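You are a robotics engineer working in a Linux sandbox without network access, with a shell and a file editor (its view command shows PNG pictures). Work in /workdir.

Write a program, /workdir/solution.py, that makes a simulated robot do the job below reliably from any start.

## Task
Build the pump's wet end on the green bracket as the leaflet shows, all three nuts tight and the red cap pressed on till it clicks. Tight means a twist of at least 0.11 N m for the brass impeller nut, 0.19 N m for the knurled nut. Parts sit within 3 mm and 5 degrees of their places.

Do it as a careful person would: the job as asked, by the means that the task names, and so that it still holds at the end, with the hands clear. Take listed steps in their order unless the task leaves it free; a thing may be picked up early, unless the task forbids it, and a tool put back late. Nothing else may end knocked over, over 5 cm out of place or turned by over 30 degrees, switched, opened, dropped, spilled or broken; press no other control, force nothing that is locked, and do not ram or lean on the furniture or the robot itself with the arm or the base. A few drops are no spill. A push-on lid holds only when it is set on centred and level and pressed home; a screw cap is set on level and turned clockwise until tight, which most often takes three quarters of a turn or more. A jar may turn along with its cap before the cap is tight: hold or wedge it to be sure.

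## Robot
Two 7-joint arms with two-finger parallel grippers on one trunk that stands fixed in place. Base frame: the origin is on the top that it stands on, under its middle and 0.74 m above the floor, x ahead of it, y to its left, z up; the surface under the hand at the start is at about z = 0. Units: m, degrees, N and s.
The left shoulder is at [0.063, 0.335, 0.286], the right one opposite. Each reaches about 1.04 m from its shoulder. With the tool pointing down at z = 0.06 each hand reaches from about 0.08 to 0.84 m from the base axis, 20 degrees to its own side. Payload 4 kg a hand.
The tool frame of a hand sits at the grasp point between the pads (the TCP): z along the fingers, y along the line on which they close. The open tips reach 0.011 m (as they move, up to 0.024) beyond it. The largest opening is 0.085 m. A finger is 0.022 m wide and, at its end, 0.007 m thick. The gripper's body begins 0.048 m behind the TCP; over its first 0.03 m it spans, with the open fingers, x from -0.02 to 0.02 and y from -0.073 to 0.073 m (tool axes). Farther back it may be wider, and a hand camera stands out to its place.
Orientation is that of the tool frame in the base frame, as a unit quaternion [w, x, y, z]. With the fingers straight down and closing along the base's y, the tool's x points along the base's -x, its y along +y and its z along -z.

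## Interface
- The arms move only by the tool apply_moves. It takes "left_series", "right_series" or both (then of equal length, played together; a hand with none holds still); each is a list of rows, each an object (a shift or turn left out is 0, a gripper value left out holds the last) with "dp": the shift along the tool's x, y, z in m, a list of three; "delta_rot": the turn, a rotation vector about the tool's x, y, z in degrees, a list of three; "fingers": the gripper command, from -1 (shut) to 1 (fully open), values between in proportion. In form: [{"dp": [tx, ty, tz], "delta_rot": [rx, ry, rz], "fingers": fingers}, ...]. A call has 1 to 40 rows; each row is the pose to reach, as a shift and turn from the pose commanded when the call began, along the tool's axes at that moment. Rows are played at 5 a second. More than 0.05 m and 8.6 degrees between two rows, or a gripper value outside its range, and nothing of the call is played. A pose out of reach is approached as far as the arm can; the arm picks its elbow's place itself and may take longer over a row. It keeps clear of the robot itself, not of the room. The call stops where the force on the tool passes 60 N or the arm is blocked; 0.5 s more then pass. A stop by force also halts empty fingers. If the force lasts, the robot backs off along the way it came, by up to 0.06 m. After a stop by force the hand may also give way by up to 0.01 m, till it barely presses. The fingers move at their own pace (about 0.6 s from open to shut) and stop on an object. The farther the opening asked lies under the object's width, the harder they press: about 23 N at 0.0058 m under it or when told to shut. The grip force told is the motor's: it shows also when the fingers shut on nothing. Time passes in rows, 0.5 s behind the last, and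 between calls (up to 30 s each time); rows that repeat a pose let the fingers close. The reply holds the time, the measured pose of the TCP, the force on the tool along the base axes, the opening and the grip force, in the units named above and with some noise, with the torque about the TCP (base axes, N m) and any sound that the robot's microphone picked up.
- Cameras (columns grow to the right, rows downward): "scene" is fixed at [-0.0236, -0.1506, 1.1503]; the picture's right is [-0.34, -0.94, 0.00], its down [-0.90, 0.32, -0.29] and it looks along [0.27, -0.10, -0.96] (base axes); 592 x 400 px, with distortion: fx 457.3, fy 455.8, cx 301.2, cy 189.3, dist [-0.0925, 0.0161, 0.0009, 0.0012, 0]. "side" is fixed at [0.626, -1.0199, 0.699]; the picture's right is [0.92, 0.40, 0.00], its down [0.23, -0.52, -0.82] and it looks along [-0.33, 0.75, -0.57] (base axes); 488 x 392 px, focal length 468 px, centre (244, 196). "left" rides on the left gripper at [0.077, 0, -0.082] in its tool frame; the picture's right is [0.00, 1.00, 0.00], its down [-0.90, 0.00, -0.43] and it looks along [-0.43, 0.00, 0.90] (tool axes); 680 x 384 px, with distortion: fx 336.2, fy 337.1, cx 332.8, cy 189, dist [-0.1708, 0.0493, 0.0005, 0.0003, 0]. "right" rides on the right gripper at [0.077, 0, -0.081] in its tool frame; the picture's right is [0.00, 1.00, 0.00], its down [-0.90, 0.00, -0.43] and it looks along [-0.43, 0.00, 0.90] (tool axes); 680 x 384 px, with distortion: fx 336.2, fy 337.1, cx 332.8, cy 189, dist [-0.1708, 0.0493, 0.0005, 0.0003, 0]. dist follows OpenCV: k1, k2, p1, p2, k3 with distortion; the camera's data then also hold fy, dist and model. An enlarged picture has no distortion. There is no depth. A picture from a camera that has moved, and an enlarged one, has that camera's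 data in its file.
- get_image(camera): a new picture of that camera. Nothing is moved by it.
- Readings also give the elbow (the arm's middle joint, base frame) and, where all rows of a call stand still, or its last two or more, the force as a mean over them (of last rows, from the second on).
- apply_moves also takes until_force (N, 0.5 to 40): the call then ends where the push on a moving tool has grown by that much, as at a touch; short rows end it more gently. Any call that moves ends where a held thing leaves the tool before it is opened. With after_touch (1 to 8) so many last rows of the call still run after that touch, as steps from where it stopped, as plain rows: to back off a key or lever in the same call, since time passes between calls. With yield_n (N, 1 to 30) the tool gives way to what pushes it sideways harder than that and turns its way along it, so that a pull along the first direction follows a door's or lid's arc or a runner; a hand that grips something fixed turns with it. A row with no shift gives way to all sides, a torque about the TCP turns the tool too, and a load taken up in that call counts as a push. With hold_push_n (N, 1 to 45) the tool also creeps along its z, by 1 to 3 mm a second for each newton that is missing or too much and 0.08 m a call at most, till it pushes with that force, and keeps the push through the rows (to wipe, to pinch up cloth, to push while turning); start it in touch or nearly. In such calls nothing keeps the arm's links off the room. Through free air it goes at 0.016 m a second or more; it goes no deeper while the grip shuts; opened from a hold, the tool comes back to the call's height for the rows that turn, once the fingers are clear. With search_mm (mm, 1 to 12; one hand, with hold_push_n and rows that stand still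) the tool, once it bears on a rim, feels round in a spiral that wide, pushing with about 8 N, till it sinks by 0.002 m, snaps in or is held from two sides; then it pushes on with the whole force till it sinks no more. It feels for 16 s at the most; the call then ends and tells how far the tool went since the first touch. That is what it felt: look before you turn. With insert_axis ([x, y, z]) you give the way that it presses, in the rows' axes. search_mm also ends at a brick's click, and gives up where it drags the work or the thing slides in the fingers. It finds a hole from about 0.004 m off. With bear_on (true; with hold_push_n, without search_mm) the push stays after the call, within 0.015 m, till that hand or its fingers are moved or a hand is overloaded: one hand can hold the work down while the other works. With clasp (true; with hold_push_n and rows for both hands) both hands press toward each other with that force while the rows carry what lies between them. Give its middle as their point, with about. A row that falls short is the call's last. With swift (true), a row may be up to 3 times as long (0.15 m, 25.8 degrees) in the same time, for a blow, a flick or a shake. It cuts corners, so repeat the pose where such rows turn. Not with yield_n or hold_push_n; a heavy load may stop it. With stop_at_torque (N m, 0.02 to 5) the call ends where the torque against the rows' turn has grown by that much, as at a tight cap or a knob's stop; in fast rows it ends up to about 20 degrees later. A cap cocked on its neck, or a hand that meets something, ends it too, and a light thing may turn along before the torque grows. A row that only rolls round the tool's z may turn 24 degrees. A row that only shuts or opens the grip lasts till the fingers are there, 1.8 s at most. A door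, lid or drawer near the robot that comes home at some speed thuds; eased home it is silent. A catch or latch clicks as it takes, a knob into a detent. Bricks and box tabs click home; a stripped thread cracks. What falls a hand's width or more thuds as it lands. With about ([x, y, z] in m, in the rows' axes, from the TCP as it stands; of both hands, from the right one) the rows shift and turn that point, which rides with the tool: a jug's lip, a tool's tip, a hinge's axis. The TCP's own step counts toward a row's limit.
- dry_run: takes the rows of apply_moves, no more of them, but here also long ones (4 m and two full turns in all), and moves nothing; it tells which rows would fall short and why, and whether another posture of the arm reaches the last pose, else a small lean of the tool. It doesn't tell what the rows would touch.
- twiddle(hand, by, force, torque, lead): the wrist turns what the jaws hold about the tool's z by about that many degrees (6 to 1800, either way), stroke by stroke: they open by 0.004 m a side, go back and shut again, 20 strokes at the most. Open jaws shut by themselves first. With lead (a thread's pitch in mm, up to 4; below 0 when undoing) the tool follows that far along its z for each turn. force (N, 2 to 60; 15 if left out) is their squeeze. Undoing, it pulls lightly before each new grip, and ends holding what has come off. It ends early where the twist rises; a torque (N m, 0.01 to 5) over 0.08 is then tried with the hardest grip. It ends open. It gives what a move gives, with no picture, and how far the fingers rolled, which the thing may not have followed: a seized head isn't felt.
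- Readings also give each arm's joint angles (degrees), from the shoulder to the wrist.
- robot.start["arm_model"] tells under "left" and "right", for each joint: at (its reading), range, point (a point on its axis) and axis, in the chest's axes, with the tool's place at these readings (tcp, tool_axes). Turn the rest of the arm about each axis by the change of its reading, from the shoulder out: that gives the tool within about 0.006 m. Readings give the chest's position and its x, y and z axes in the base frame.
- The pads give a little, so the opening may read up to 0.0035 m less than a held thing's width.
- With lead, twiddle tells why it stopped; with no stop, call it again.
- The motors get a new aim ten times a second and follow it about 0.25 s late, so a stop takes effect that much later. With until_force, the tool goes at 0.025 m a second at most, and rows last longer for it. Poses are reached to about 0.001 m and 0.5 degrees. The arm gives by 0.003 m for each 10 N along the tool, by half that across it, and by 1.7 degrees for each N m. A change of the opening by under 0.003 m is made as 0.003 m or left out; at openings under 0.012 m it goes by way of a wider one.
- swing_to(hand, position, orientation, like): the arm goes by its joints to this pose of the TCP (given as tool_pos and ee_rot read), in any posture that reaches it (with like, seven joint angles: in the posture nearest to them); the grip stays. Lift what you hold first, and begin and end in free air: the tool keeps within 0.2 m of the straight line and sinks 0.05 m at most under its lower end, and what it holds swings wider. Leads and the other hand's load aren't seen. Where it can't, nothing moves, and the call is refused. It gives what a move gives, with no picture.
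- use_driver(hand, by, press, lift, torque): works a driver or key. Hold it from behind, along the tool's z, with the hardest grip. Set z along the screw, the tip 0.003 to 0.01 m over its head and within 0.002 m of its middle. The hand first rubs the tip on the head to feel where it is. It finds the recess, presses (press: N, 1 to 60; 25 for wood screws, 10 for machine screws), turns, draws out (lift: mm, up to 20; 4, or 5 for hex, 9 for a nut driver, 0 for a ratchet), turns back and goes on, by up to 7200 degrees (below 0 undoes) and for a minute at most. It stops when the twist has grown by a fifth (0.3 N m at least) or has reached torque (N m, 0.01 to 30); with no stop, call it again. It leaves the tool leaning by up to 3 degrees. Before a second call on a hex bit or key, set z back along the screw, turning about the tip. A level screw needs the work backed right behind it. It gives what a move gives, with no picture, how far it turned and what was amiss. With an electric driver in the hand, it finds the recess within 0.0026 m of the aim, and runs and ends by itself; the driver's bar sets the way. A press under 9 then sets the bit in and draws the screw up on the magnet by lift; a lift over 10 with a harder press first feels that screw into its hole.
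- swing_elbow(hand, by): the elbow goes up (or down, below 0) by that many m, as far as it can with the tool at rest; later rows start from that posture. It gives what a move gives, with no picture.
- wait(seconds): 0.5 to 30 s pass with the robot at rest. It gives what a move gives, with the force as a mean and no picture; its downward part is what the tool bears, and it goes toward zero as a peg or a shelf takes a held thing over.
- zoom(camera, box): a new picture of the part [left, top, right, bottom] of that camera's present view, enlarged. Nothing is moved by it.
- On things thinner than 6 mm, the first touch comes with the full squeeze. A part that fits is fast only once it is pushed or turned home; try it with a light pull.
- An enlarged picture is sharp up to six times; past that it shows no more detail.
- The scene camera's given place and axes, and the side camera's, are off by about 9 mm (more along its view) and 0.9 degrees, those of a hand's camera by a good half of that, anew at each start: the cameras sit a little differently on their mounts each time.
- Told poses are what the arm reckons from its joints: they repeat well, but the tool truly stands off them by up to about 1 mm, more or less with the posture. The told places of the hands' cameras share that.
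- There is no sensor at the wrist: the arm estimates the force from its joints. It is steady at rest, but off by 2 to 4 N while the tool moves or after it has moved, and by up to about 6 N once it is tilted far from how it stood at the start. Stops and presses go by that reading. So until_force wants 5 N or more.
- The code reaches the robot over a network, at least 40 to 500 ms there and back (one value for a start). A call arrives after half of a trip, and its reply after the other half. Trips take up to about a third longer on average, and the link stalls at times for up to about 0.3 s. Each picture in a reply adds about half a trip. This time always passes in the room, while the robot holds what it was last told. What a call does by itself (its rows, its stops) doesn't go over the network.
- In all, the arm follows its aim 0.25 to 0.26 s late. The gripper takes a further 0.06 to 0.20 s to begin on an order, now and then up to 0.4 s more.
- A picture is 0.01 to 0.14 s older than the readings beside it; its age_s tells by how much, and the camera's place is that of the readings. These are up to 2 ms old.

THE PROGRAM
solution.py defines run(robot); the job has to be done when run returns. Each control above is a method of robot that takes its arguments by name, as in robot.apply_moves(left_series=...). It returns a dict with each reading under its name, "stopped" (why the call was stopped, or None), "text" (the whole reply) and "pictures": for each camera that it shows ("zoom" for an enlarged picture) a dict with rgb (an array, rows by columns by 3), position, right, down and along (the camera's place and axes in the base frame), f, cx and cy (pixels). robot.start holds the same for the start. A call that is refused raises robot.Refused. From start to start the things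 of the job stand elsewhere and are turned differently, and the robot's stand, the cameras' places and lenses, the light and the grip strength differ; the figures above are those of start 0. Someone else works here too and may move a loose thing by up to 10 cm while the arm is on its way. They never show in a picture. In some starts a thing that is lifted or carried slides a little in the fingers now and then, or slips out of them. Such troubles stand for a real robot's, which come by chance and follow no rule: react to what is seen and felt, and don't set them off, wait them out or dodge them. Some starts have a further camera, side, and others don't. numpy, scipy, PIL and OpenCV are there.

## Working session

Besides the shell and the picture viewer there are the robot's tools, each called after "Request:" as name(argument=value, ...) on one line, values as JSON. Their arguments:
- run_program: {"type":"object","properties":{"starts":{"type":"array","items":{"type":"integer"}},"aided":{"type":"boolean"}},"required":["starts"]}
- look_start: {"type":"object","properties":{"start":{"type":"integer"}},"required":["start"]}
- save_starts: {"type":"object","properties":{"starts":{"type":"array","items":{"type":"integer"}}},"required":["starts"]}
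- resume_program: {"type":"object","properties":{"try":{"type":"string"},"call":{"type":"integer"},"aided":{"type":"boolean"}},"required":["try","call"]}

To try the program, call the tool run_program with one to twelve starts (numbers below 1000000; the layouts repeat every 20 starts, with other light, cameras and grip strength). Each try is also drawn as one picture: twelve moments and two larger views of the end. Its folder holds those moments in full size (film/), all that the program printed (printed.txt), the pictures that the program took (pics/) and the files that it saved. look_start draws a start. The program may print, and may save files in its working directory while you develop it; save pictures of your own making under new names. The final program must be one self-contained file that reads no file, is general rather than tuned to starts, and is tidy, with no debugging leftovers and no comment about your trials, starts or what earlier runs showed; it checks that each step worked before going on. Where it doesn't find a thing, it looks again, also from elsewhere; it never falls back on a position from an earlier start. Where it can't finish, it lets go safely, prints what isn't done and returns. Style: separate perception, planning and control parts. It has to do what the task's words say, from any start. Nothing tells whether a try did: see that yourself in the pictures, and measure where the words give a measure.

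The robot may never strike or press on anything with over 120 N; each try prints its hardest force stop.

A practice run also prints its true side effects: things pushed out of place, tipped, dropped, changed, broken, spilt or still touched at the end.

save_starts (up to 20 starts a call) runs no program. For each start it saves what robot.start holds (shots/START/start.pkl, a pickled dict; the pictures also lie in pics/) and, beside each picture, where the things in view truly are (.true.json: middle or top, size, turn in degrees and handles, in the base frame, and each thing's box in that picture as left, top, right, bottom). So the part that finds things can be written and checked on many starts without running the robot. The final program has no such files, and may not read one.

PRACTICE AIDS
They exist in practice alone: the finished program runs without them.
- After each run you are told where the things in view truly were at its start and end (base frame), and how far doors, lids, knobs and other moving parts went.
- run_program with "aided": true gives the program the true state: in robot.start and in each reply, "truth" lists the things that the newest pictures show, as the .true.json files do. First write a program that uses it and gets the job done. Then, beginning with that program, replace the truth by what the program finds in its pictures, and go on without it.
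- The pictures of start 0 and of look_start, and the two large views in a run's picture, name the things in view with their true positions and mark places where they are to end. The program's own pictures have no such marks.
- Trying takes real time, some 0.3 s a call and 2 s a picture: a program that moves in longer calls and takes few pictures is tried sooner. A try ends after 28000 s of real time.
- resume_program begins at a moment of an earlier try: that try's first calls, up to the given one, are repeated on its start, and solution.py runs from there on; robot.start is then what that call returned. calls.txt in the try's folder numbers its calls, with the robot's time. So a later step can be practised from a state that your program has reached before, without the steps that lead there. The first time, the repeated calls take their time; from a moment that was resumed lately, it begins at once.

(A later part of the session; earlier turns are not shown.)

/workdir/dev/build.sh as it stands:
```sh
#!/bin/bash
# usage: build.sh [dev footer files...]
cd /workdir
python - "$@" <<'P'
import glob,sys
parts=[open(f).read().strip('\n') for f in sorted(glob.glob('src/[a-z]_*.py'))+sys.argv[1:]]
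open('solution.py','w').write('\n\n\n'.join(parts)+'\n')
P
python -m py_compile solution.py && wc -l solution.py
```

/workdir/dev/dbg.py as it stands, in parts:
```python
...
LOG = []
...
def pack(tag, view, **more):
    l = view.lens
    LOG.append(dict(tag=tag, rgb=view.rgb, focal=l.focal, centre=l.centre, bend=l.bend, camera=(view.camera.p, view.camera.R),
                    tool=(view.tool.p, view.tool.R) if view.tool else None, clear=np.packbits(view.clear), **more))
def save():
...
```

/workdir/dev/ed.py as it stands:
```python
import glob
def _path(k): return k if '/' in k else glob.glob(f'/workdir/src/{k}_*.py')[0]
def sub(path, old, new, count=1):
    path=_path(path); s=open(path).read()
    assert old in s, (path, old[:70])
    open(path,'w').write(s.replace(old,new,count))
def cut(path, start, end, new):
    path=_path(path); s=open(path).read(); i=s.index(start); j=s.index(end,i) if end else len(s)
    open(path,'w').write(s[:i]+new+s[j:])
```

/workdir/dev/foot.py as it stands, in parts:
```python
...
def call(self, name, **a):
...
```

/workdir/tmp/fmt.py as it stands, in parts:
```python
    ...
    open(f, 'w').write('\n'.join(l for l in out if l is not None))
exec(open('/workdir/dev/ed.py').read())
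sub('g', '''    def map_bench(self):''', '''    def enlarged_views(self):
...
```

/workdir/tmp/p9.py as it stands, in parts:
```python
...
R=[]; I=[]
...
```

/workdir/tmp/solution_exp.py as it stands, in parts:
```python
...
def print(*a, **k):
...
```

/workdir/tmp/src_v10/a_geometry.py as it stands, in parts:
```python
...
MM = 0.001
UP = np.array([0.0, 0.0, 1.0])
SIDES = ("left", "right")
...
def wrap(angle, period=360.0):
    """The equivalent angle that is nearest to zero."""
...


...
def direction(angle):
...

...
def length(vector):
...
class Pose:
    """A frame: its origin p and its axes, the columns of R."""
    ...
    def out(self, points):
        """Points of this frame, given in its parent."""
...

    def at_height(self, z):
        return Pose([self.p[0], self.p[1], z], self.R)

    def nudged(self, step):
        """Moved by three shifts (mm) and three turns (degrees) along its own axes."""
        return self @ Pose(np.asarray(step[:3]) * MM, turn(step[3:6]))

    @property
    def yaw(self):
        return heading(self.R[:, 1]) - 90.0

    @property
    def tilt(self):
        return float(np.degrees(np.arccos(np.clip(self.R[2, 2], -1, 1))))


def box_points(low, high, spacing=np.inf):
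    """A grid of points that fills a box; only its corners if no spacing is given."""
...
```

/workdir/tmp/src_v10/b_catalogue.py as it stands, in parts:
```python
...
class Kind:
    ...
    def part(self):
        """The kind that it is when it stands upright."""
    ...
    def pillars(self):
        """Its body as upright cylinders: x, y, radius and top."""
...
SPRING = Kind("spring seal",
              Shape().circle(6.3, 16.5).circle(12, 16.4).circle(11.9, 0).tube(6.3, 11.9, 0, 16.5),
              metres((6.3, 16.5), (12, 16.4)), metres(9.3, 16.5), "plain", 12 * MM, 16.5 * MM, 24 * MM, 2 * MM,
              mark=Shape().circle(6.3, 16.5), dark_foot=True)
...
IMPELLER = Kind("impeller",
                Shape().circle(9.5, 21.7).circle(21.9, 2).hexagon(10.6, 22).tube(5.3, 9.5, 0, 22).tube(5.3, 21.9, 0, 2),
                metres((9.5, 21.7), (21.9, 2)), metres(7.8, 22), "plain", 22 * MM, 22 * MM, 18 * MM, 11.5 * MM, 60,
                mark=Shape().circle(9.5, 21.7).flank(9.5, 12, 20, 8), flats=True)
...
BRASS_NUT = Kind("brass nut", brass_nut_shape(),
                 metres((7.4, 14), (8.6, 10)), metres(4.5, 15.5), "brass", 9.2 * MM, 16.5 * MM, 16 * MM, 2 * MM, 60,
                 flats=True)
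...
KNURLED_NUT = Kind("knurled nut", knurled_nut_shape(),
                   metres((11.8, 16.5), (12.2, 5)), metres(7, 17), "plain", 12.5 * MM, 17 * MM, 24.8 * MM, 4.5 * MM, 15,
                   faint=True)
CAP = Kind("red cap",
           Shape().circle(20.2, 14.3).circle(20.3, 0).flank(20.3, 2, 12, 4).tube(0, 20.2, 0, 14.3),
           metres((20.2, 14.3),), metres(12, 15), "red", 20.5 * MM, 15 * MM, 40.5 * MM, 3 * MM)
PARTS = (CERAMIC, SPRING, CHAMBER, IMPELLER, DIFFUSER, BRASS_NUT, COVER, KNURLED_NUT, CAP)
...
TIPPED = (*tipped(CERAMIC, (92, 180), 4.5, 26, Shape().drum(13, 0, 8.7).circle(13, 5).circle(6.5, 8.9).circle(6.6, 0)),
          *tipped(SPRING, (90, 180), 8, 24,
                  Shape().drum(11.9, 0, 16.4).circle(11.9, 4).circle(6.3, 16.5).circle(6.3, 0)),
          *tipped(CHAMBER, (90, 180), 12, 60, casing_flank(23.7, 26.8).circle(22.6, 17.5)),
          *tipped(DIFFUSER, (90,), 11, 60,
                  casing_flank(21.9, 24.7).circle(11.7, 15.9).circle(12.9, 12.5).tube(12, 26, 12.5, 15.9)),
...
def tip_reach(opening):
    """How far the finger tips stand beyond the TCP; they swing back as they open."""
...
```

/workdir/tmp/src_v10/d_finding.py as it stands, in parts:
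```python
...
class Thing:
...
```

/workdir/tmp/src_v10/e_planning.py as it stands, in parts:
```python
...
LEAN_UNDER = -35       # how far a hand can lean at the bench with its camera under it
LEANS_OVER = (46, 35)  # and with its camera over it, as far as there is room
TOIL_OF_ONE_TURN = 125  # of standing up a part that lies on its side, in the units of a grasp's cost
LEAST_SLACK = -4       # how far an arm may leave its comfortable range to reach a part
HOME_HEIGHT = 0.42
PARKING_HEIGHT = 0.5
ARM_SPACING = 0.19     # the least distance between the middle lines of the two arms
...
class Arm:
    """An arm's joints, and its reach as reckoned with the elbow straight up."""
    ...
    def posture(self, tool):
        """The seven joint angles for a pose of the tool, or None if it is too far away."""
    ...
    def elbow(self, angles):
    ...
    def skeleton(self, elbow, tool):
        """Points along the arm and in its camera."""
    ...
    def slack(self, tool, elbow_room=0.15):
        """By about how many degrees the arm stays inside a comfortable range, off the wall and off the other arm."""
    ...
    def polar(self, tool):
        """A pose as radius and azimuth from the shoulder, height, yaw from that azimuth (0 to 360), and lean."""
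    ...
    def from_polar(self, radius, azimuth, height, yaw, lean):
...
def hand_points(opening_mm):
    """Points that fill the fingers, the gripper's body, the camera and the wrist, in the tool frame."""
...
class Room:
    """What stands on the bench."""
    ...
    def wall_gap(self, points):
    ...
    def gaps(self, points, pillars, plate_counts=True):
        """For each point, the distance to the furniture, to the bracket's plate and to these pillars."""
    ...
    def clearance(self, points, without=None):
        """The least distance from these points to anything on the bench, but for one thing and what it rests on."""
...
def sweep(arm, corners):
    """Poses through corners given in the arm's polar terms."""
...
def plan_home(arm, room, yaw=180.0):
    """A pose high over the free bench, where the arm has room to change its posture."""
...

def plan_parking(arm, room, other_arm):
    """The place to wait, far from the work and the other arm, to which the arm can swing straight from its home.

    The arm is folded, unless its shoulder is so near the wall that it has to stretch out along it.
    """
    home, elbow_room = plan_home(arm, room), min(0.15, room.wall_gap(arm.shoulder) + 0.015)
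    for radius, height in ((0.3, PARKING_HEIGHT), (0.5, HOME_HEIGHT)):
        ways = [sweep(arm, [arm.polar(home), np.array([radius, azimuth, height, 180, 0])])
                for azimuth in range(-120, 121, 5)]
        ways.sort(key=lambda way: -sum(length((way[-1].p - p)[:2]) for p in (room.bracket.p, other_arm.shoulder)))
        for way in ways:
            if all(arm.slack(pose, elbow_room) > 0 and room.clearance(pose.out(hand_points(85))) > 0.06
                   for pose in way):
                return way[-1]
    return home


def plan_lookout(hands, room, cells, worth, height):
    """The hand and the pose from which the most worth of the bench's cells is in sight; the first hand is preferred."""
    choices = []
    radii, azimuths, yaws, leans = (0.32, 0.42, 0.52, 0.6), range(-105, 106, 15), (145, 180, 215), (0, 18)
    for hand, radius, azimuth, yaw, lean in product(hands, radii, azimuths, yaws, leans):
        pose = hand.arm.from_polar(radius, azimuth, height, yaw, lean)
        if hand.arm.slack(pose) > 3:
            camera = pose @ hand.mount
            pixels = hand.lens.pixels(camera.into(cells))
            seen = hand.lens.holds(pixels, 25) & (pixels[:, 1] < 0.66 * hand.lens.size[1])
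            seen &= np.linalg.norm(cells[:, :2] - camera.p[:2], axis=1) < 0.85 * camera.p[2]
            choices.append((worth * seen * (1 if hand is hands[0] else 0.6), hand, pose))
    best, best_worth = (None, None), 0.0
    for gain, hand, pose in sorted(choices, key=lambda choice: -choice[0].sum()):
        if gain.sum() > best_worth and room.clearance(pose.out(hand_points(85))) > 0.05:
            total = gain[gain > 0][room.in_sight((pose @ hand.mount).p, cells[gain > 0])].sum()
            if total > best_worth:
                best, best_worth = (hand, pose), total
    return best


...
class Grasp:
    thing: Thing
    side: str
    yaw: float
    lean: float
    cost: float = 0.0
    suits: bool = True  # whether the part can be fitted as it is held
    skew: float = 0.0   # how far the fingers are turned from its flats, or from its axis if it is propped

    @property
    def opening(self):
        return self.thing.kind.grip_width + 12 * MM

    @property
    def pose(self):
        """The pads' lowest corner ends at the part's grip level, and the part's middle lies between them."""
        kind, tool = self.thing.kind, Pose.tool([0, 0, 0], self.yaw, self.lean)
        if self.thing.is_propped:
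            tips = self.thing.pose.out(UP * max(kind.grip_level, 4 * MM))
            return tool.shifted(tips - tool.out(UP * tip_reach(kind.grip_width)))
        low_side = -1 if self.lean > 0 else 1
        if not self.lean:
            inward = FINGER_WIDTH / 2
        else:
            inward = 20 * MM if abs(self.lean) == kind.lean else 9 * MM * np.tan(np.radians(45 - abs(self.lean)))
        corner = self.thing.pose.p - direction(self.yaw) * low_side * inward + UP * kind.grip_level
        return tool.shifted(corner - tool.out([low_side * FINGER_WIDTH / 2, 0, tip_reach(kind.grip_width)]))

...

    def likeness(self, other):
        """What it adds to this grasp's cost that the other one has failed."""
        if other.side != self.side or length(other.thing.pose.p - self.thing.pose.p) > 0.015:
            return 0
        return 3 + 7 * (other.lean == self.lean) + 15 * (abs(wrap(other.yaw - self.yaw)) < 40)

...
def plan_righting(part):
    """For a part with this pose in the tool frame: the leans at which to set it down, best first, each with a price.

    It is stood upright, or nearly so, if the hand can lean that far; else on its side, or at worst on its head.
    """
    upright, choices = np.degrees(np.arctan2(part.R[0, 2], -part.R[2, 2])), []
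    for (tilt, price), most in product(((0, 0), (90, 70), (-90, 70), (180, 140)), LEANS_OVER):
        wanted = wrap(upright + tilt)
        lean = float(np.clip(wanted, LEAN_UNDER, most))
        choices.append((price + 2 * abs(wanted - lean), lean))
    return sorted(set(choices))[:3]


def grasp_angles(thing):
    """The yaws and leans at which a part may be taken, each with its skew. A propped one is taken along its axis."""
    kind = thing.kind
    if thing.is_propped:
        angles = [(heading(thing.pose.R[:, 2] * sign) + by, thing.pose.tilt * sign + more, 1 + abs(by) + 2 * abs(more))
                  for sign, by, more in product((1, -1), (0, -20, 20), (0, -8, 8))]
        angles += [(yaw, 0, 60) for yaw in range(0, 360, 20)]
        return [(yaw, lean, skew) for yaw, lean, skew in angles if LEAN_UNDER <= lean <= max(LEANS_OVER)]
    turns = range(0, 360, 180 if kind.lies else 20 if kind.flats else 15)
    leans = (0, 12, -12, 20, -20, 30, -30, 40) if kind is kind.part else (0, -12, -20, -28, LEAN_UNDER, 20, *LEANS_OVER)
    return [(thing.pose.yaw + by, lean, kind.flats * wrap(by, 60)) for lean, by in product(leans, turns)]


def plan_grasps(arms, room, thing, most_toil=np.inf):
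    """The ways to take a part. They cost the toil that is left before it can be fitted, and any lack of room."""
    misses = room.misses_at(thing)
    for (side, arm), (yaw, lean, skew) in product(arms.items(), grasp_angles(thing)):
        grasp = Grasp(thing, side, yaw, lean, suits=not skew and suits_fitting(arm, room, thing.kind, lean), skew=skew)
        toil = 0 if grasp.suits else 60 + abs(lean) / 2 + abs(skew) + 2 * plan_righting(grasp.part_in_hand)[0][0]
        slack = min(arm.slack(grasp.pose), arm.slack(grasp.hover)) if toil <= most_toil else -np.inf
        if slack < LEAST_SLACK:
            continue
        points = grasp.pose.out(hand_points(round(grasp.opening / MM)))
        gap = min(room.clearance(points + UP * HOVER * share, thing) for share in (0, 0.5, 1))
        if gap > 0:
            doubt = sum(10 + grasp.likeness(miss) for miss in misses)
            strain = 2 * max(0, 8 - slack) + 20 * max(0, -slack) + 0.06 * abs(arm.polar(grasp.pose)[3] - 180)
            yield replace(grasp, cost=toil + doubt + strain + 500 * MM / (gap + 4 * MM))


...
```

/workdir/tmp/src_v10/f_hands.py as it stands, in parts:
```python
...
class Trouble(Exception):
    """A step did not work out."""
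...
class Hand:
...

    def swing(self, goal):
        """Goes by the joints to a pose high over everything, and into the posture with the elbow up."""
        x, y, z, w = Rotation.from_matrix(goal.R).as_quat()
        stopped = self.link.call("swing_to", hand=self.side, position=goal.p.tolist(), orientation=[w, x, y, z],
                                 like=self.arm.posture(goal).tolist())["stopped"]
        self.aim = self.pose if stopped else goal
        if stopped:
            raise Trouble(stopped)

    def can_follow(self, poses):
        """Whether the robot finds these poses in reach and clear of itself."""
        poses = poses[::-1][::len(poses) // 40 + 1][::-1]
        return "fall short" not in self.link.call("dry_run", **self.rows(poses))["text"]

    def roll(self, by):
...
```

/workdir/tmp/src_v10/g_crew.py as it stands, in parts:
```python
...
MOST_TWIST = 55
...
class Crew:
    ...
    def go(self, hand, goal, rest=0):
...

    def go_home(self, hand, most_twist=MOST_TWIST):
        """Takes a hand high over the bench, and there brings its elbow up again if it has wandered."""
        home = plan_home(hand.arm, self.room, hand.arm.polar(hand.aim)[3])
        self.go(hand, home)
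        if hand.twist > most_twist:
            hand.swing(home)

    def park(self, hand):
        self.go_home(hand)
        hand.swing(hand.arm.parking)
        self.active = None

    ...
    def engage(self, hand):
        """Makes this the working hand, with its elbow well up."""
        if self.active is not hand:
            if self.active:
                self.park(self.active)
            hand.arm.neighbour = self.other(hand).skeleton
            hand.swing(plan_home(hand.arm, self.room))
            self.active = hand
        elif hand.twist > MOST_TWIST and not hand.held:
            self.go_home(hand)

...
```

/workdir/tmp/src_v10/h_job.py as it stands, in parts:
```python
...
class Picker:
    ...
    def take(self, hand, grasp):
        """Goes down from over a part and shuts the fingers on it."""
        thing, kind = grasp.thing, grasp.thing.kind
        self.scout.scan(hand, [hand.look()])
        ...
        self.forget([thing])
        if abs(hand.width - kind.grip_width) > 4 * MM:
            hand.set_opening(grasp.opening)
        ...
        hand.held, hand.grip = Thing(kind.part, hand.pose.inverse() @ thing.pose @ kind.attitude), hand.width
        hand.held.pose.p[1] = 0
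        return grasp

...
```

```bash
cd /workdir; cat > tmp/e.py <<'EOF'
exec(open('/workdir/dev/ed.py').read())
cut('e', 'def plan_parking(arm, room, other_arm):', 'def plan_lookout(', '''def has_room_to_swing(arm, room, start, goal, elbow_room=0.15):
    return all(arm.slack(pose, elbow_room) > 0 and room.clearance(pose.out(hand_points(85))) > 0.06
               for pose in sweep(arm, [arm.polar(start), arm.polar(goal)]))


def plan_detours(arm, room, start, goal):
    """Poses round a goal high over the bench, to which the arm has room to swing."""
    poses = [arm.from_polar(*(arm.polar(goal) + [farther, aside, 0, 0, 0]))
             for farther, aside in product((0, 0.1), (25, -25, 50, -50, 10, -10))]
    return (pose for pose in poses if has_room_to_swing(arm, room, start, pose))


def plan_parking(arm, room, other_arm):
    """The place to wait, far from the work and the other arm, to which the arm can swing straight from its home.

    The arm is folded, unless its shoulder is so near the wall that it has to stretch out along it.
    """
    home, elbow_room = plan_home(arm, room), min(0.15, room.wall_gap(arm.shoulder) + 0.015)
    places = []
    for radius, height in ((0.3, PARKING_HEIGHT), (0.5, HOME_HEIGHT)):
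        places += sorted((arm.from_polar(radius, azimuth, height, 180, 0) for azimuth in range(-120, 121, 5)),
                         key=lambda pose: -sum(length((pose.p - p)[:2]) for p in (room.bracket.p, other_arm.shoulder)))
    return next((place for place in places if has_room_to_swing(arm, room, home, place, elbow_room)), home)


''')
cut('f', '    def swing(self, goal):', '    def can_follow(', '''    def swing(self, goal):
        """Goes by the joints to a pose, with the elbow up. Returns False if the robot finds no way there."""
        x, y, z, w = Rotation.from_matrix(goal.R).as_quat()
        try:
            stopped = self.link.call("swing_to", hand=self.side, position=goal.p.tolist(), orientation=[w, x, y, z],
                                     like=self.arm.posture(goal).tolist())["stopped"]
        except Trouble:
            return False
        self.aim = self.pose if stopped else goal
        if stopped:
            raise Trouble(stopped)
        return True

''')
sub('g', '''    def go_home(self, hand, most_twist=MOST_TWIST):''', '''    def swing(self, hand, goal):
        """Takes a hand to a pose high over everything: by its joints, else by a detour, else in its present posture."""
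        if not hand.swing(goal):
            took_detour = any(hand.swing(pose) for pose in plan_detours(hand.arm, self.room, hand.aim, goal))
            if not (took_detour and hand.swing(goal)):
                self.go(hand, goal)

    def go_home(self, hand, most_twist=MOST_TWIST):''')
sub('g', '            hand.swing(home)', '            self.swing(hand, home)')
sub('g', '        hand.swing(hand.arm.parking)', '        self.swing(hand, hand.arm.parking)')
sub('g', '            hand.swing(plan_home(hand.arm, self.room))', '            self.swing(hand, plan_home(hand.arm, self.room))')

# end grasps
sub('e', '''    @property
    def opening(self):
        return self.thing.kind.grip_width + 12 * MM
''', '''    @property
    def width(self):
        """How wide the part is between the fingers."""
        kind = self.thing.kind
        return kind.part.height if kind.lies and abs(self.skew) == ENDWISE else kind.grip_width

    @property
    def opening(self):
        return self.width + 12 * MM
''')
sub('e', 'tool.out(UP * tip_reach(kind.grip_width)))', 'tool.out(UP * tip_reach(self.width)))')
sub('e', '0, tip_reach(kind.grip_width)]))', '0, tip_reach(self.width)]))')
sub('e', 'HOME_HEIGHT = 0.42\n', 'ENDWISE = 90           # the skew of a grasp on the two ends of a part that lies on its side\nHOME_HEIGHT = 0.42\n')
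sub('e', '''    upright, choices = np.degrees''', '''    if abs(part.R[1, 2]) > 0.7:
        return [(TOIL_OF_ONE_TURN / 2, 0.0)]
    upright, choices = np.degrees''')
sub('e', '''    It is stood upright, or nearly so, if the hand can lean that far; else on its side, or at worst on its head.
''', '''    It is stood upright, or nearly so, if the hand can lean that far; else on its side, or at worst on its head.
    Held by its ends, it can only be laid down as it was.
''')
cut('e', '    turns = range(0, 360, 180 if kind.lies', 'def plan_grasps(', '''    is_small = kind.part.radius < IMPELLER.radius
    step = (ENDWISE if is_small else 180) if kind.lies else 20 if kind.flats else 15
    period = 180 if kind.lies else 60 if kind.flats else step
    leans = (0, 12, -12, 20, -20, 30, -30, 40) if kind is kind.part else (0, -12, -20, -28, LEAN_UNDER, 20, *LEANS_OVER)
    return [(thing.pose.yaw + by, lean, wrap(by, period)) for lean, by in product(leans, range(0, 360, step))]


''')
sub('h', 'abs(hand.width - kind.grip_width) > 4 * MM', 'abs(hand.width - grasp.width) > 4 * MM')
sub('h', 'hand.held.pose.p[1] = 0', 'hand.held.pose.p[1] -= hand.held.pose.out(UP * kind.part.height / 2)[1]')
EOF
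python tmp/e.py; dev/build.sh dev/dbg.py dev/foot.py; awk 'length>120' src/*.py; grep -n "def drum" -A12 src/a_geometry.py; cat tmp/p9.py | head -40
```

```text
2667 solution.py
158:    def drum(self, r, z0, z1):
159-        return self.circle(r, z0).circle(r, z1).flank(r, z0 + 1, z1 - 1, int(z1 - z0))
160-
161-    def tube(self, inner, outer, z0, z1, at=(0, 0)):
162-        self.tubes.append(np.array([*at, inner, outer, z0, z1]) * MM)
163-        return self
164-
165-    def among(self, others):
166-        """The same edges, hidden also by other shapes, each given with its upright pose in this one's frame."""
167-        shape = Shape()
168-        shape.points, shape.tangents, shape.flanks = self.points, self.tangents, self.flanks
169-        shape.tubes = self.tubes + [np.r_[pose.out([*tube[:2], 0])[:2], tube[2:4], tube[4:] + pose.p[2]]
170-                                    for other, pose in others for tube in other.tubes]
exec(open('/workdir/dev/ov.py').read()); import collections
def feats(view,thing):
    points, pixels, normals = view.edges(thing.kind.shape, thing.pose)
    colours = view.colours(thing.pose.out(0.85*points + 0.15*points.mean(0)))
    spread = np.linalg.eigvalsh(normals.T * view.agreement(pixels, normals) @ normals)
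    return has_colour(colours, thing.kind.colour).mean(), spread[0]/spread[1]
R=[]; I=[]
for f in sorted(glob.glob('runs/0[234]*/log.pkl')):
    n=int(f[5:8])
    if n<26 or n in (38,39): continue
    for e in pickle.load(open(f,'rb')):
        if e['tag']=='rec' and 'kind' in e:
            k=[k for k in PARTS+TIPPED if k.name==e['kind'] and round(k.attitude.tilt)==e.get('lie',0)]
            if not k: continue
            t=Thing(k[0],Pose(*e['pose']),e['score']); v=unpack(e); c,s=feats(v,t); R.append((t.kind.name,e.get('lie',0),t.score,c,s))
            if (c<.5 or s<.12) and t.score>.4: I.append((t.score,tag(tag(crop(v,t.pose,t.kind,130,overlay(v,t.kind.shape,t.pose)),f"{t.kind.name[:6]}{e.get('lie')} {t.score:.2f}"),f"c{c:.2f} s{s:.2f}",26)))
D=collections.defaultdict(list)
for n,l,sc,c,s in R:
    if sc>.55: D[n,l].append((c,s))
for k,v in sorted(D.items()): v=np.array(v); print(k,len(v),np.percentile(v[:,0],[0,5,50]),np.percentile(v[:,1],[0,5,50]))
print(len(I)); I.sort(key=lambda x:-x[0]); sheet([i for _,i in I[:56]],cols=14,size=(130,130))
```

```bash
cd /workdir; cat > tmp/mc.py <<'EOF'
import sys, pickle, glob, time
src=''.join(open(f).read()+'\n' for f in sorted(glob.glob('/workdir/src/[a-e]_*.py')))
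exec(src)
def load(run, i):
    n=int(run.split('start')[1]); start=pickle.load(open(f'/workdir/shots/{n%20}/start.pkl','rb'))
    S=pickle.load(open(f'/workdir/runs/{run}/state{i}.pkl','rb')); K={k.name:k for k in PARTS}
    arms={s:Arm(start,s) for s in SIDES}; r=Room(arms.values())
    r.bracket, r.leaflet = Pose(*S['bracket']), Pose(*S['leaflet']); r.cartons.update(S.get('cartons', {}))
    r.loose=[]; r.built=[Thing(K[n], Pose(*p)) for n, p, *s in S['built']]
    for s in SIDES:
        o=arms['left' if s=='right' else 'right']; pk=Pose(*S['hands']['left' if s=='right' else 'right']['parking'])
        arms[s].neighbour=o.skeleton(o.elbow(o.posture(pk)),pk)
    return arms,r
if __name__=='__main__':
    arms,r=load('054_start212',11)
    k=[k for k in TIPPED if k.part is KNURLED_NUT and k.lies][0]
    t=Thing(k,Pose.upright([.3008,-.0185,.010],-151)); r.loose=[t]
    G=sorted(plan_grasps(arms,r,t),key=lambda g:g.cost)
    for g in G[:8]: print(g.side,round(wrap(g.yaw)),g.lean,g.skew,round(g.cost))
    rng=np.random.default_rng(0)
    for run,i,part in (('054_start212',11,KNURLED_NUT),('054_start213',10,KNURLED_NUT),('054_start214',8,BRASS_NUT),('054_start215',1,SPRING),('054_start216',12,CAP),('054_start217',7,IMPELLER)):
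        arms,r=load(run,i)
        for k in [part]+[k for k in TIPPED if k.part is part]:
            n=no_old=no_new=0; bad=[]
            while n<30:
                x,y=rng.uniform(-.09,.09),rng.uniform(-.06,.06)
                t=Thing(k,r.bracket@Pose.upright([x,y,.01],rng.uniform(0,360))); r.loose=[]
                pts=t.pose.out(k.attitude.out(part.hull))
                if r.gaps(pts,r.pillars(),False).min()<0: continue
                r.loose=[t]; n+=1
                G=list(plan_grasps(arms,r,t))
                no_old+=not any(abs(g.skew)!=90 for g in G); no_new+=not G
                if not G: bad.append((round(x*1e3),round(y*1e3),round(wrap(t.pose.yaw-r.bracket.yaw))))
            print(part.name,round(k.attitude.tilt),n,'none before',no_old,'now',no_new,bad[:6],flush=True)
EOF
time python tmp/mc.py
```

```text
left 119 -20 -90.0 403
left 119 -35 -90.0 405
right 119 -20 -90.0 409
left 119 -28 -90.0 410
right 119 -35 -90.0 412
right 119 -28 -90.0 417
right -61 35 -90.0 417
knurled nut 0 30 none before 0 now 0 []
knurled nut 90 30 none before 17 now 6 [(28, 50, 23), (-19, 59, -27), (-65, -22, -102), (72, -19, 86), (-48, 30, -128), (41, -50, 127)]
knurled nut 180 30 none before 1 now 1 [(-57, -24, -153)]
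knurled nut 0 30 none before 4 now 4 [(46, -46, 89), (-45, 33, -87), (49, -36, 106), (-47, -28, 135)]
knurled nut 90 30 none before 17 now 10 [(47, -51, 137), (-45, 39, -128), (71, -33, 12), (-58, 33, 6), (60, 32, 88), (79, 6, -28)]
knurled nut 180 30 none before 4 now 4 [(54, -31, 22), (61, -26, -172), (57, -30, -50), (-27, -55, -6)]
brass nut 0 30 none before 3 now 3 [(-29, -58, -25), (51, 24, -62), (-56, 24, 1)]
brass nut 90 30 none before 13 now 7 [(1, 55, -40), (-33, -54, -1), (-38, 37, 68), (-81, 19, 4), (-6, 57, -154), (-76, 21, 78)]
spring seal 0 30 none before 1 now 1 [(-50, -35, -39)]
spring seal 90 30 none before 15 now 10 [(16, 54, 145), (-47, -46, -79), (-49, -39, -154), (-75, 10, 1), (-31, -52, 63), (-73, 22, 177)]
spring seal 180 30 none before 2 now 2 [(51, -33, 121), (-51, 34, 27)]
red cap 0 30 none before 0 now 0 []
red cap 90 30 none before 12 now 7 [(-37, -49, 132), (-59, 30, -121), (-34, -55, 54), (83, -8, -69), (-29, -57, -180), (24, -58, -166)]
red cap 180 30 none before 0 now 0 []
impeller 0 30 none before 0 now 0 []
impeller 90 30 none before 13 now 13 [(10, 54, 30), (-30, -58, -28), (45, 36, 42), (88, -52, -145), (-85, -28, -49), (67, 51, -52)]
impeller 133 30 none before 16 now 16 [(49, 33, 33), (-73, 32, 47), (-49, 45, 144), (-26, 57, 48), (70, -37, -103), (-67, -37, -66)]
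impeller 180 30 none before 0 now 0 []
real	4m30.313s
user	4m30.344s
sys	0m0.064s
```

```bash
cd /workdir; cat > tmp/e.py <<'EOF'
exec(open('/workdir/dev/ed.py').read())
cut('e', '''    @property
    def width(self):
        """How wide the part is''', '''    @property
    def opening(self):''', '''    @property
    def is_rough(self):
        """Whether it takes a part that lies on its side aslant or by its ends, which will do to move it elsewhere."""
        return self.thing.kind.lies and self.skew != 0

    @property
    def width(self):
        """How much room the part takes between the fingers."""
        kind = self.thing.kind
        if self.is_rough:
            return 2 * np.abs(kind.attitude.out(kind.part.hull) @ direction(self.skew + 90)).max()
        return kind.grip_width

''')
sub('e', 'ENDWISE = 90           # the skew of a grasp on the two ends of a part that lies on its side\n', '')
sub('e', "# how far the fingers are turned from its flats, or from its axis if it is propped", "# how far the fingers are turned from its flats, or from its axis if it lies or is propped")
sub('e', '''    def likeness(self, other):''', '''    @property
    def toil(self):
        """What is left to do after it, before the part can be fitted."""
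        if self.suits:
            return 0
        righting, _ = plan_righting(self.part_in_hand)[0]
        return 60 + abs(self.lean) / 2 + abs(self.skew) + 2 * righting + TOIL_OF_ONE_TURN * self.is_rough

    def has_caught(self, width):
        """Whether fingers that have shut to this width hold the part."""
        return width > 7 * MM if self.is_rough else abs(width - self.width) <= 4 * MM

    def likeness(self, other):''')
cut('e', '    is_small = kind.part.radius', 'def plan_grasps(', '''    is_small = kind.part.radius <= IMPELLER.radius
    step, period = (18 if is_small else 180, 180) if kind.lies else (20, 60) if kind.flats else (15, 15)
    leans = (0, 12, -12, 20, -20, 30, -30, 40) if kind is kind.part else (0, -12, -20, -28, LEAN_UNDER, 20, *LEANS_OVER)
    return [(thing.pose.yaw + by, lean, wrap(by, period)) for lean, by in product(leans, range(0, 360, step))]


''')
sub('e', '''        toil = 0 if grasp.suits else 60 + abs(lean) / 2 + abs(skew) + 2 * plan_righting(grasp.part_in_hand)[0][0]
''', '''        toil = grasp.toil
''')
sub('e', '''        return [(TOIL_OF_ONE_TURN / 2, 0.0)]''', '''        return [(70, 0.0)]''')
sub('h', 'if abs(hand.width - grasp.width) > 4 * MM:', 'if not grasp.has_caught(hand.width):')
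EOF
python tmp/e.py; dev/build.sh dev/dbg.py dev/foot.py; awk 'length>120' src/*.py
sed -i 's/no_old+=not any(abs(g.skew)!=90 for g in G)/no_old+=not any(not g.is_rough for g in G)/; s/for k in \[part\]+\[k for k in TIPPED if k.part is part\]:/for k in [k for k in TIPPED if k.part is part and k.lies]:/; s/while n<30/while n<24/' tmp/mc.py; time timeout 560 python tmp/mc.py
```

```text
2684 solution.py
left 155 -20 -54.0 435
right 155 -20 -54.0 438
left 155 -28 -54.0 439
left 155 -35 -54.0 442
right 155 -28 -54.0 442
right 155 -35 -54.0 445
left 173 -35 -36.0 448
right 173 -35 -36.0 449
knurled nut 90 24 none before 12 now 0 []
knurled nut 90 24 none before 13 now 1 [(41, -49, 142)]
brass nut 90 24 none before 12 now 2 [(-48, 30, -128), (-49, 23, -110)]
spring seal 90 24 none before 16 now 2 [(45, -40, -112), (-57, -31, -96)]
red cap 90 24 none before 10 now 0 []
impeller 90 24 none before 11 now 0 []
impeller 133 24 none before 11 now 0 []
real	2m47.113s
user	2m47.108s
sys	0m0.093s
```

```bash
cd /workdir; echo "RESUME='/workdir/runs/054_start211/state3.pkl'" > tmp/res.py; dev/build.sh dev/dbg.py tmp/res.py dev/foot.py
```

```text
2687 solution.py
```

Request:
resume_program(try="054_start211", call=212)

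```text
start 211: the program ran to its end; ended at 1462 s after 390 calls; force stops 0; side effects: none; picture: runs/057_start211/film.png
truly, at the start (base frame, m): ceramic seal ring middle [0.077, 0.157, 0.005], turned 49.0 degrees; spring seal middle [0.172, 0.232, 0.008], turned 122.0 degrees; steel seal chamber middle [-0.065, 0.231, 0.014], turned 109.0 degrees; impeller middle [0.341, 0.022, 0.011], turned 159.0 degrees; impeller middle [0.315, 0.108, 0.011], turned -57.0 degrees; impeller middle [0.033, -0.107, 0.011], turned -72.0 degrees; diffuser ring middle [0.176, -0.09, 0.013], turned -151.0 degrees; diffuser ring middle [0.372, -0.386, 0.013], turned -152.0 degrees; inlet cover middle [0.414, -0.144, 0.027], turned -66.0 degrees; brass impeller nut middle [0.085, 0.107, 0.008], turned 101.0 degrees; knurled nut middle [0.287, -0.252, 0.009], turned -106.0 degrees; knurled nut middle [0.574, -0.069, 0.009], turned 130.0 degrees; red dust cap middle [0.57, -0.318, 0.008], turned 59.0 degrees; leaflet middle [0.462, 0.216, 0.133], turned -47.0 degrees
truly, at the end (base frame, m): spring seal middle [0.226, 0.014, 0.051], turned 34.0 degrees; steel seal chamber middle [0.226, 0.014, 0.048], turned 139.0 degrees; impeller middle [0.226, 0.014, 0.092], turned -168.0 degrees; impeller middle [0.226, 0.014, 0.07], turned -108.0 degrees; impeller middle [0.226, 0.014, 0.114], turned -109.0 degrees; diffuser ring middle [0.226, 0.014, 0.092], turned 124.0 degrees; diffuser ring middle [0.226, 0.015, 0.07], turned -13.0 degrees; inlet cover middle [0.226, 0.014, 0.129], turned -46.0 degrees; brass impeller nut middle [0.226, 0.014, 0.133], turned 83.0 degrees; knurled nut middle [0.263, -0.023, 0.127], turned 53.0 degrees; knurled nut middle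 [0.189, 0.051, 0.126], turned 116.0 degrees; red dust cap middle [0.226, 0.014, 0.152], turned 124.0 degrees; leaflet middle [0.462, 0.216, 0.133], turned -47.0 degrees
The wet end is built.
real 516 cpu 31
```

```bash
cd /workdir; head -12 runs/057_start211/trace.txt | cut -c1-200; echo "RESUME='/workdir/runs/054_start212/state11.pkl'" > tmp/res.py; dev/build.sh dev/dbg.py tmp/res.py dev/foot.py
```

```text
=== step 3 impeller call 216 real 2
  #217 t=340.2 apply l n=7  p=[237.1, -5.8, 419.9] yaw=47.9 F=[0.5, 1.1, -0.9] w=68.8 q=[-91, -12, -140, 75, -8, 96, 81] 
  #218 t=347.5 swing l n=0  p=[363.3, 100.1, 420.1] yaw=72.8 F=[-0.3, 0.0, -1.1] w=68.8 q=[34, 9, -4, 76, 1, 95, 70] 
  #219 t=349.5 swing l n=0  p=[237.2, -5.8, 419.8] yaw=47.6 F=[0.9, 1.2, -1.0] w=68.8 q=[61, 9, -1, 76, 0, 95, 70] 
  #221 t=354.4 apply l n=20  p=[314.0, 106.9, 90.1] yaw=153.8 F=[-0.9, -0.1, -0.4] w=29.5 q=[53, 25, 16, 125, -13, 32, -2] 
  recognise [('impel', 0.85)] [314.0, 107.0] -> impeller [314.7, 107.0, -0.9] yaw=33.4 tilt=0.0 s=0.80 
  take left lean=0 yaw=153 cost=19 suits=True
  scan 1 0.2 s; missing {'diffuser ring': 1}
  #224 t=357.8 apply l n=5 {'until_force': 8} p=[314.3, 107.1, 50.6] yaw=153.4 F=[0.5, 0.0, -0.2] w=29.5 q=[50, 31, 12, 126, -16, 24, 1] 
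  #225 t=359.1 apply l n=3  p=[314.4, 106.9, 50.9] yaw=153.3 F=[0.5, 0.0, -0.2] w=29.5 q=[50, 31, 12, 126, -16, 24, 1] 
  close impeller [314.7, 107.1, -0.5] yaw=33.7 tilt=0.0 s=0.80 
  #227 t=360.9 apply l n=3 {'until_force': 8} p=[315.2, 107.1, 35.0] yaw=153.8 F=[0.4, -0.4, -0.4] w=29.5 q=[49, 33, 11, 127, -17, 22, 2] 
2687 solution.py
```

Request:
resume_program(try="054_start212", call=458)

```text
start 212: the program ran to its end; ended at 1449 s after 154 calls; force stops 0; side effects: none; picture: runs/058_start212/film.png
truly, at the start (base frame, m): ceramic seal ring middle [0.274, 0.298, 0.005], turned 20.0 degrees; spring seal middle [0.27, -0.077, 0.008], turned -90.0 degrees; steel seal chamber middle [0.427, 0.197, 0.014], turned 118.0 degrees; impeller middle [0.19, 0.36, 0.011], turned 104.0 degrees; impeller middle [0.202, 0.223, 0.011], turned 12.0 degrees; impeller middle [0.101, 0.151, 0.011], turned 59.0 degrees; diffuser ring middle [0.202, -0.26, 0.013], turned -174.0 degrees; diffuser ring middle [0.141, -0.136, 0.013], turned -90.0 degrees; inlet cover middle [0.393, -0.189, 0.027], turned -87.0 degrees; brass impeller nut middle [0.319, -0.154, 0.008], turned 7.0 degrees; knurled nut middle [0.297, -0.306, 0.009], turned 18.0 degrees; knurled nut middle [0.229, -0.184, 0.009], turned 93.0 degrees; red dust cap middle [0.122, 0.059, 0.008], turned -152.0 degrees; leaflet middle [0.588, 0.031, 0.133], turned -90.0 degrees
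truly, at the end (base frame, m): ceramic seal ring middle [0.27, 0.05, 0.038], turned 2.0 degrees; spring seal middle [0.27, 0.05, 0.051], turned 77.0 degrees; steel seal chamber middle [0.27, 0.05, 0.048], turned 103.0 degrees; impeller middle [0.27, 0.05, 0.114], turned 27.0 degrees; impeller middle [0.27, 0.05, 0.092], turned 28.0 degrees; impeller middle [0.27, 0.05, 0.07], turned 88.0 degrees; diffuser ring middle [0.269, 0.049, 0.093], turned 180.0 degrees; diffuser ring middle [0.27, 0.05, 0.071], turned -140.0 degrees; inlet cover middle [0.27, 0.05, 0.129], turned 89.0 degrees; brass impeller nut middle [0.27, 0.05, 0.133], turned 33.0 degrees; knurled nut middle [0.27, 0.102, 0.126], turned 99.0 degrees; knurled nut middle [0.27, -0.002, 0.127], turned 37.0 degrees; red dust cap middle [0.27, 0.05, 0.152], turned -122.0 degrees
Trouble with the knurled nut: the fingers missed it.
The wet end is built.
real 325 cpu 14
```

```bash
cd /workdir; sed -n 1,75p runs/058_start212/trace.txt | cut -c1-190
```

```text
=== step 11 knurled nut call 462 real 2
  #464 t=945.3 apply l n=26  p=[302.3, -19.3, 96.1] yaw=149.2 F=[0.8, -1.3, -0.5] w=35.9 q=[42, 44, -14, 88, 2, 67, -24] 
  recognise [('knurl', 0.66)] [300.0, -18.0] -> None 
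  take left lean=-20 yaw=149 cost=110 suits=False
  scan 1 0.1 s; missing {'knurled nut': 1}
  #467 t=948.0 apply l n=5 {'until_force': 8} p=[303.9, -19.8, 59.3] yaw=149.2 F=[0.3, 0.3, 0.8] w=35.9 q=[42, 48, -13, 89, 3, 63, -24] 
  #468 t=949.2 apply l n=3  p=[304.0, -19.9, 59.6] yaw=149.2 F=[0.4, 0.3, 1.0] w=35.9 q=[42, 48, -13, 89, 3, 63, -24] 
  close knurled nut [298.0, -18.1, 10.7] yaw=-138.3 tilt=0.0 s=0.26 
  #470 t=950.9 apply l n=3 {'until_force': 8} p=[300.0, -19.2, 41.4] yaw=149.2 F=[2.5, -0.2, 0.6] w=35.9 q=[43, 49, -13, 90, 3, 60, -24] 
  #471 t=951.9 apply l n=2  p=[299.9, -19.2, 41.3] yaw=149.2 F=[2.4, 0.0, 0.6] w=35.9 q=[43, 49, -13, 90, 3, 60, -24] 
  close knurled nut [296.8, -17.2, 10.4] yaw=-128.3 tilt=0.0 s=0.26 
  #473 t=953.8 apply l n=2  p=[300.1, -19.2, 41.5] yaw=149.2 F=[2.4, -0.1, 0.9] w=16.8 q=[43, 49, -13, 90, 3, 60, -24] 
  #474 t=955.2 apply l n=2  p=[300.0, -19.2, 41.4] yaw=149.2 F=[2.1, -0.1, 0.4] w=37.2 q=[43, 49, -13, 90, 3, 60, -24] 
Trouble with the knurled nut: the fingers missed it.
  #475 t=957.5 apply l n=8  p=[299.7, -18.9, 200.1] yaw=149.3 F=[1.3, 0.6, -2.1] w=37.2 q=[42, 36, -15, 82, 0, 82, -25] 
  #477 t=960.2 apply l n=9  p=[356.5, 33.4, 300.3] yaw=170.4 F=[0.3, -0.1, -0.3] w=85.3 q=[38, 16, -9, 89, 2, 75, -38] 
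  recognise [('knurl', 0.62), ('knurl', 0.6)] [306.0, -18.0] -> knurled nut90 [300.4, -20.9, 9.7] yaw=-120.8 tilt=0.0 s=0.62 
  recognise [('knurl', 0.19)] [326.0, 127.0] -> None 
  scan 4 2.8 s; missing {}
  #484 t=965.3 apply l n=4  p=[287.2, 27.0, 419.9] yaw=162.5 F=[0.7, 0.6, -1.6] w=85.3 q=[43, 9, -13, 76, 2, 95, -38] 
  #485 t=972.4 swing l n=0  p=[-17.7, 619.6, 499.5] yaw=-75.0 F=[2.9, 0.9, 0.2] w=85.3 q=[-86, 0, 20, 71, 0, 109, 1] 
  #486 t=979.6 swing r n=0  p=[243.1, 2.2, 419.9] yaw=-119.0 F=[-0.7, -1.1, -1.3] w=69.3 q=[59, 9, -2, 76, 0, 95, 0] 
  #488 t=986.0 apply r n=28  p=[301.8, -22.7, 94.4] yaw=130.9 F=[1.8, 0.7, -3.0] w=37.2 q=[46, 31, 13, 117, -41, 43, -51] 
  recognise [('knurl', 0.62)] [300.0, -21.0] -> knurled nut90 [299.7, -20.2, 9.5] yaw=-120.0 tilt=0.0 s=0.55 
  take right lean=-20 yaw=132 cost=468 suits=False
  scan 1 0.1 s; missing {}
  #491 t=989.0 apply r n=4 {'until_force': 8} p=[300.8, -22.0, 66.3] yaw=132.1 F=[1.4, 0.6, -1.9] w=37.2 q=[44, 34, 11, 118, -43, 40, -46] 
  #492 t=990.2 apply r n=3  p=[300.9, -21.9, 66.5] yaw=132.1 F=[1.5, 0.6, -1.9] w=37.2 q=[44, 34, 11, 118, -43, 40, -46] 
  close knurled nut90 [299.7, -20.2, 9.5] yaw=-120.0 tilt=0.0 s=0.55 
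  #493 t=992.1 apply r n=4 {'until_force': 8} p=[300.7, -22.0, 38.8] yaw=132.1 F=[1.5, 1.0, -2.3] w=37.2 q=[42, 38, 8, 118, -47, 36, -42] 
  #494 t=993.1 apply r n=2  p=[300.7, -21.9, 38.8] yaw=132.1 F=[1.3, 1.1, -2.2] w=37.2 q=[42, 38, 8, 118, -47, 36, -42] 
  close knurled nut90 [299.7, -20.2, 9.5] yaw=-120.0 tilt=0.0 s=0.55 
  #495 t=994.5 apply r n=2  p=[300.8, -21.9, 38.8] yaw=132.1 F=[1.7, 1.1, -2.3] w=16.8 q=[42, 38, 9, 118, -47, 36, -42] 
  #496 t=995.4 apply r n=2  p=[300.9, -21.8, 94.2] yaw=132.1 F=[1.1, -0.1, -2.9] w=16.8 q=[46, 31, 13, 116, -40, 44, -50] 
  #498 t=1002.3 apply r n=30  p=[304.9, 247.0, 49.1] yaw=-112.3 F=[0.2, 1.5, -3.0] w=16.8 q=[66, 57, -1, 62, 1, 60, 0] 
  #499 t=1004.1 apply r n=6 {'until_force': 6} p=[305.1, 246.9, 27.9] yaw=-112.3 F=[0.0, 1.0, -0.9] w=16.8 q=[66, 59, -1, 63, 1, 58, 0] 
  #500 t=1005.3 apply r n=2  p=[305.2, 246.8, 26.7] yaw=-112.3 F=[-0.4, 1.1, -1.0] w=26.5 q=[66, 59, -1, 63, 1, 58, 0] 
  #501 t=1006.3 apply r n=2  p=[305.5, 246.2, 81.7] yaw=-112.3 F=[-1.8, -0.9, -2.3] w=26.5 q=[66, 55, -2, 61, 2, 64, 0] 
  #503 t=1011.7 apply r n=18  p=[314.5, 249.0, 84.1] yaw=174.7 F=[2.3, 1.2, -5.2] w=37.2 q=[52, 73, -3, 30, -26, 96, -57] 
  recognise [('knurl', 1.0)] [308.0, 250.0] -> knurled nut90 [308.9, 249.0, -0.1] yaw=-22.9 tilt=0.0 s=0.47 
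  take right lean=-35 yaw=157 cost=131 suits=False
  scan 1 0.0 s; missing {}
  #506 t=1014.8 apply r n=4 {'until_force': 8} p=[314.5, 246.2, 56.1] yaw=157.0 F=[3.4, 1.3, -3.6] w=37.2 q=[50, 66, -2, 53, -33, 75, -61] 
  #507 t=1016.0 apply r n=3  p=[314.4, 246.3, 56.0] yaw=157.1 F=[3.5, 1.3, -3.5] w=37.2 q=[50, 66, -2, 53, -33, 75, -61] 
  close knurled nut90 [308.9, 249.0, -0.1] yaw=-22.9 tilt=0.0 s=0.47 
  #508 t=1017.8 apply r n=4 {'until_force': 8} p=[314.5, 247.2, 28.8] yaw=157.1 F=[3.0, 1.2, -2.4] w=37.2 q=[50, 68, -2, 53, -33, 73, -60] 
  #509 t=1018.8 apply r n=2  p=[314.5, 247.2, 29.0] yaw=157.1 F=[3.0, 1.2, -2.4] w=37.2 q=[50, 68, -2, 53, -33, 73, -60] 
  close knurled nut90 [308.9, 249.0, -0.1] yaw=-22.9 tilt=0.0 s=0.47 
  #510 t=1020.0 apply r n=2  p=[314.6, 247.2, 29.0] yaw=157.1 F=[3.1, 1.4, -2.3] w=24.8 q=[50, 68, -2, 53, -33, 73, -60] 
  #511 t=1021.0 apply r n=2  p=[313.9, 246.8, 83.7] yaw=157.1 F=[2.1, 0.4, -5.2] w=24.8 q=[50, 63, -2, 53, -32, 78, -63] 
  #512 t=1024.0 apply r n=11  p=[243.9, 1.9, 420.3] yaw=152.1 F=[0.4, 2.5, -2.2] w=24.8 q=[66, 9, 6, 76, -1, 95, -88] 
  #514 t=1030.7 apply r n=30  p=[268.3, 240.2, 44.1] yaw=-48.9 F=[3.3, 1.2, -3.9] w=24.8 q=[19, 74, -58, 86, 17, 32, 74] 
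  #515 t=1032.5 apply r n=6 {'until_force': 6} p=[268.1, 240.5, 24.5] yaw=-48.9 F=[3.9, -1.0, -0.5] w=24.8 q=[20, 76, -58, 86, 18, 31, 75] 
  #516 t=1034.1 apply r n=2  p=[268.1, 240.5, 24.5] yaw=-48.9 F=[4.5, -0.6, -4.1] w=34.0 q=[20, 76, -58, 86, 18, 31, 75] 
  #517 t=1035.1 apply r n=2  p=[268.1, 239.7, 76.8] yaw=-48.9 F=[1.7, -0.3, -5.3] w=34.0 q=[19, 71, -60, 86, 16, 34, 72] 
  #518 t=1039.0 apply r n=12  p=[243.5, 1.9, 419.5] yaw=-58.0 F=[1.3, 2.2, -2.8] w=34.0 q=[19, 16, -58, 75, 14, 96, 47] 
  #519 t=1042.3 swing r n=0  p=[243.7, 2.7, 419.6] yaw=-58.0 F=[0.1, 1.2, -3.1] w=34.0 q=[58, 9, -4, 76, 1, 95, 60] 
  #521 t=1046.0 apply r n=15  p=[258.5, 251.0, 82.6] yaw=-108.7 F=[-1.1, 0.4, -2.0] w=36.7 q=[75, 53, 7, 65, -6, 62, 4] 
  recognise [('knurl', 1.0)] [259.0, 251.0] -> knurled nut [259.8, 249.3, -0.6] yaw=138.6 tilt=0.0 s=0.68 
  take right lean=0 yaw=-109 cost=16 suits=True
  scan 1 0.1 s; missing {}
  #524 t=1049.5 apply r n=5 {'until_force': 8} p=[259.2, 249.4, 45.8] yaw=-108.8 F=[0.2, 1.6, -1.3] w=36.7 q=[74, 56, 7, 67, -6, 58, 4] 
  #525 t=1050.7 apply r n=3  p=[259.3, 249.5, 46.2] yaw=-108.8 F=[0.3, 1.5, -1.2] w=36.7 q=[74, 56, 7, 67, -6, 58, 4] 
  close knurled nut [259.5, 249.0, -0.5] yaw=138.5 tilt=0.0 s=0.68 
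  #527 t=1052.4 apply r n=3 {'until_force': 8} p=[259.6, 248.8, 27.4] yaw=-108.8 F=[0.5, 1.9, -2.2] w=36.7 q=[74, 57, 7, 67, -6, 56, 4] 
  #528 t=1053.3 apply r n=2  p=[259.6, 249.0, 27.7] yaw=-108.8 F=[0.5, 1.8, -2.2] w=36.7 q=[74, 57, 7, 67, -6, 56, 4] 
  close knurled nut [259.8, 249.3, -0.2] yaw=138.2 tilt=0.0 s=0.68 
  #530 t=1054.9 apply r n=2  p=[259.6, 248.9, 27.4] yaw=-108.8 F=[0.4, 1.8, -2.2] w=24.4 q=[74, 57, 7, 67, -6, 56, 4] 
  #531 t=1056.0 apply r n=2  p=[259.6, 248.9, 83.1] yaw=-108.7 F=[1.8, 2.9, -3.6] w=24.4 q=[74, 53, 7, 66, -6, 62, 4] 
  #532 t=1061.5 apply r n=24  p=[270.3, 102.6, 172.4] yaw=-20.3 F=[-0.6, 1.3, -2.4] w=24.4 q=[54, 32, -16, 91, 10, 59, 88] 
  held knurled nut [-0.1, 0.7, 28.2] yaw=113.1 tilt=0.6 s=0.68 was [0.5, -0.1, 27.6] 113.0 
  refit [0.07, 0.23, 0.32] 0.04 0.82
  #535 t=1063.1 apply r n=3  p=[269.8, 101.8, 162.2] yaw=-20.3 F=[-1.2, 1.1, -1.5] w=24.4 q=[54, 33, -16, 92, 10, 57, 87] 
  #536 t=1064.9 apply r n=6 {'until_force': 7} p=[269.8, 101.9, 151.6] yaw=-20.3 F=[-0.2, 1.9, -0.9] w=23.9 q=[54, 33, -16, 92, 10, 56, 87] {'stopped': 'stopped in row 6 (right hand): the fo
  #537 t=1065.7 apply r n=1  p=[269.8, 101.9, 151.6] yaw=-20.2 F=[-0.1, 2.0, -1.2] w=23.9 q=[54, 33, -16, 92, 10, 56, 87] 
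```

```bash
cd /workdir; cp -r src tmp/src_v11; python - <<'EOF'
s=open('dev/dbg.py').read()
s=s.replace("    l = view.lens\n    LOG.append", "    l = view.lens\n    if len(LOG) > 350: return\n    LOG.append")
open('dev/dbg.py','w').write(s)
EOF
dev/build.sh dev/dbg.py dev/foot.py
```

```text
2685 solution.py
```

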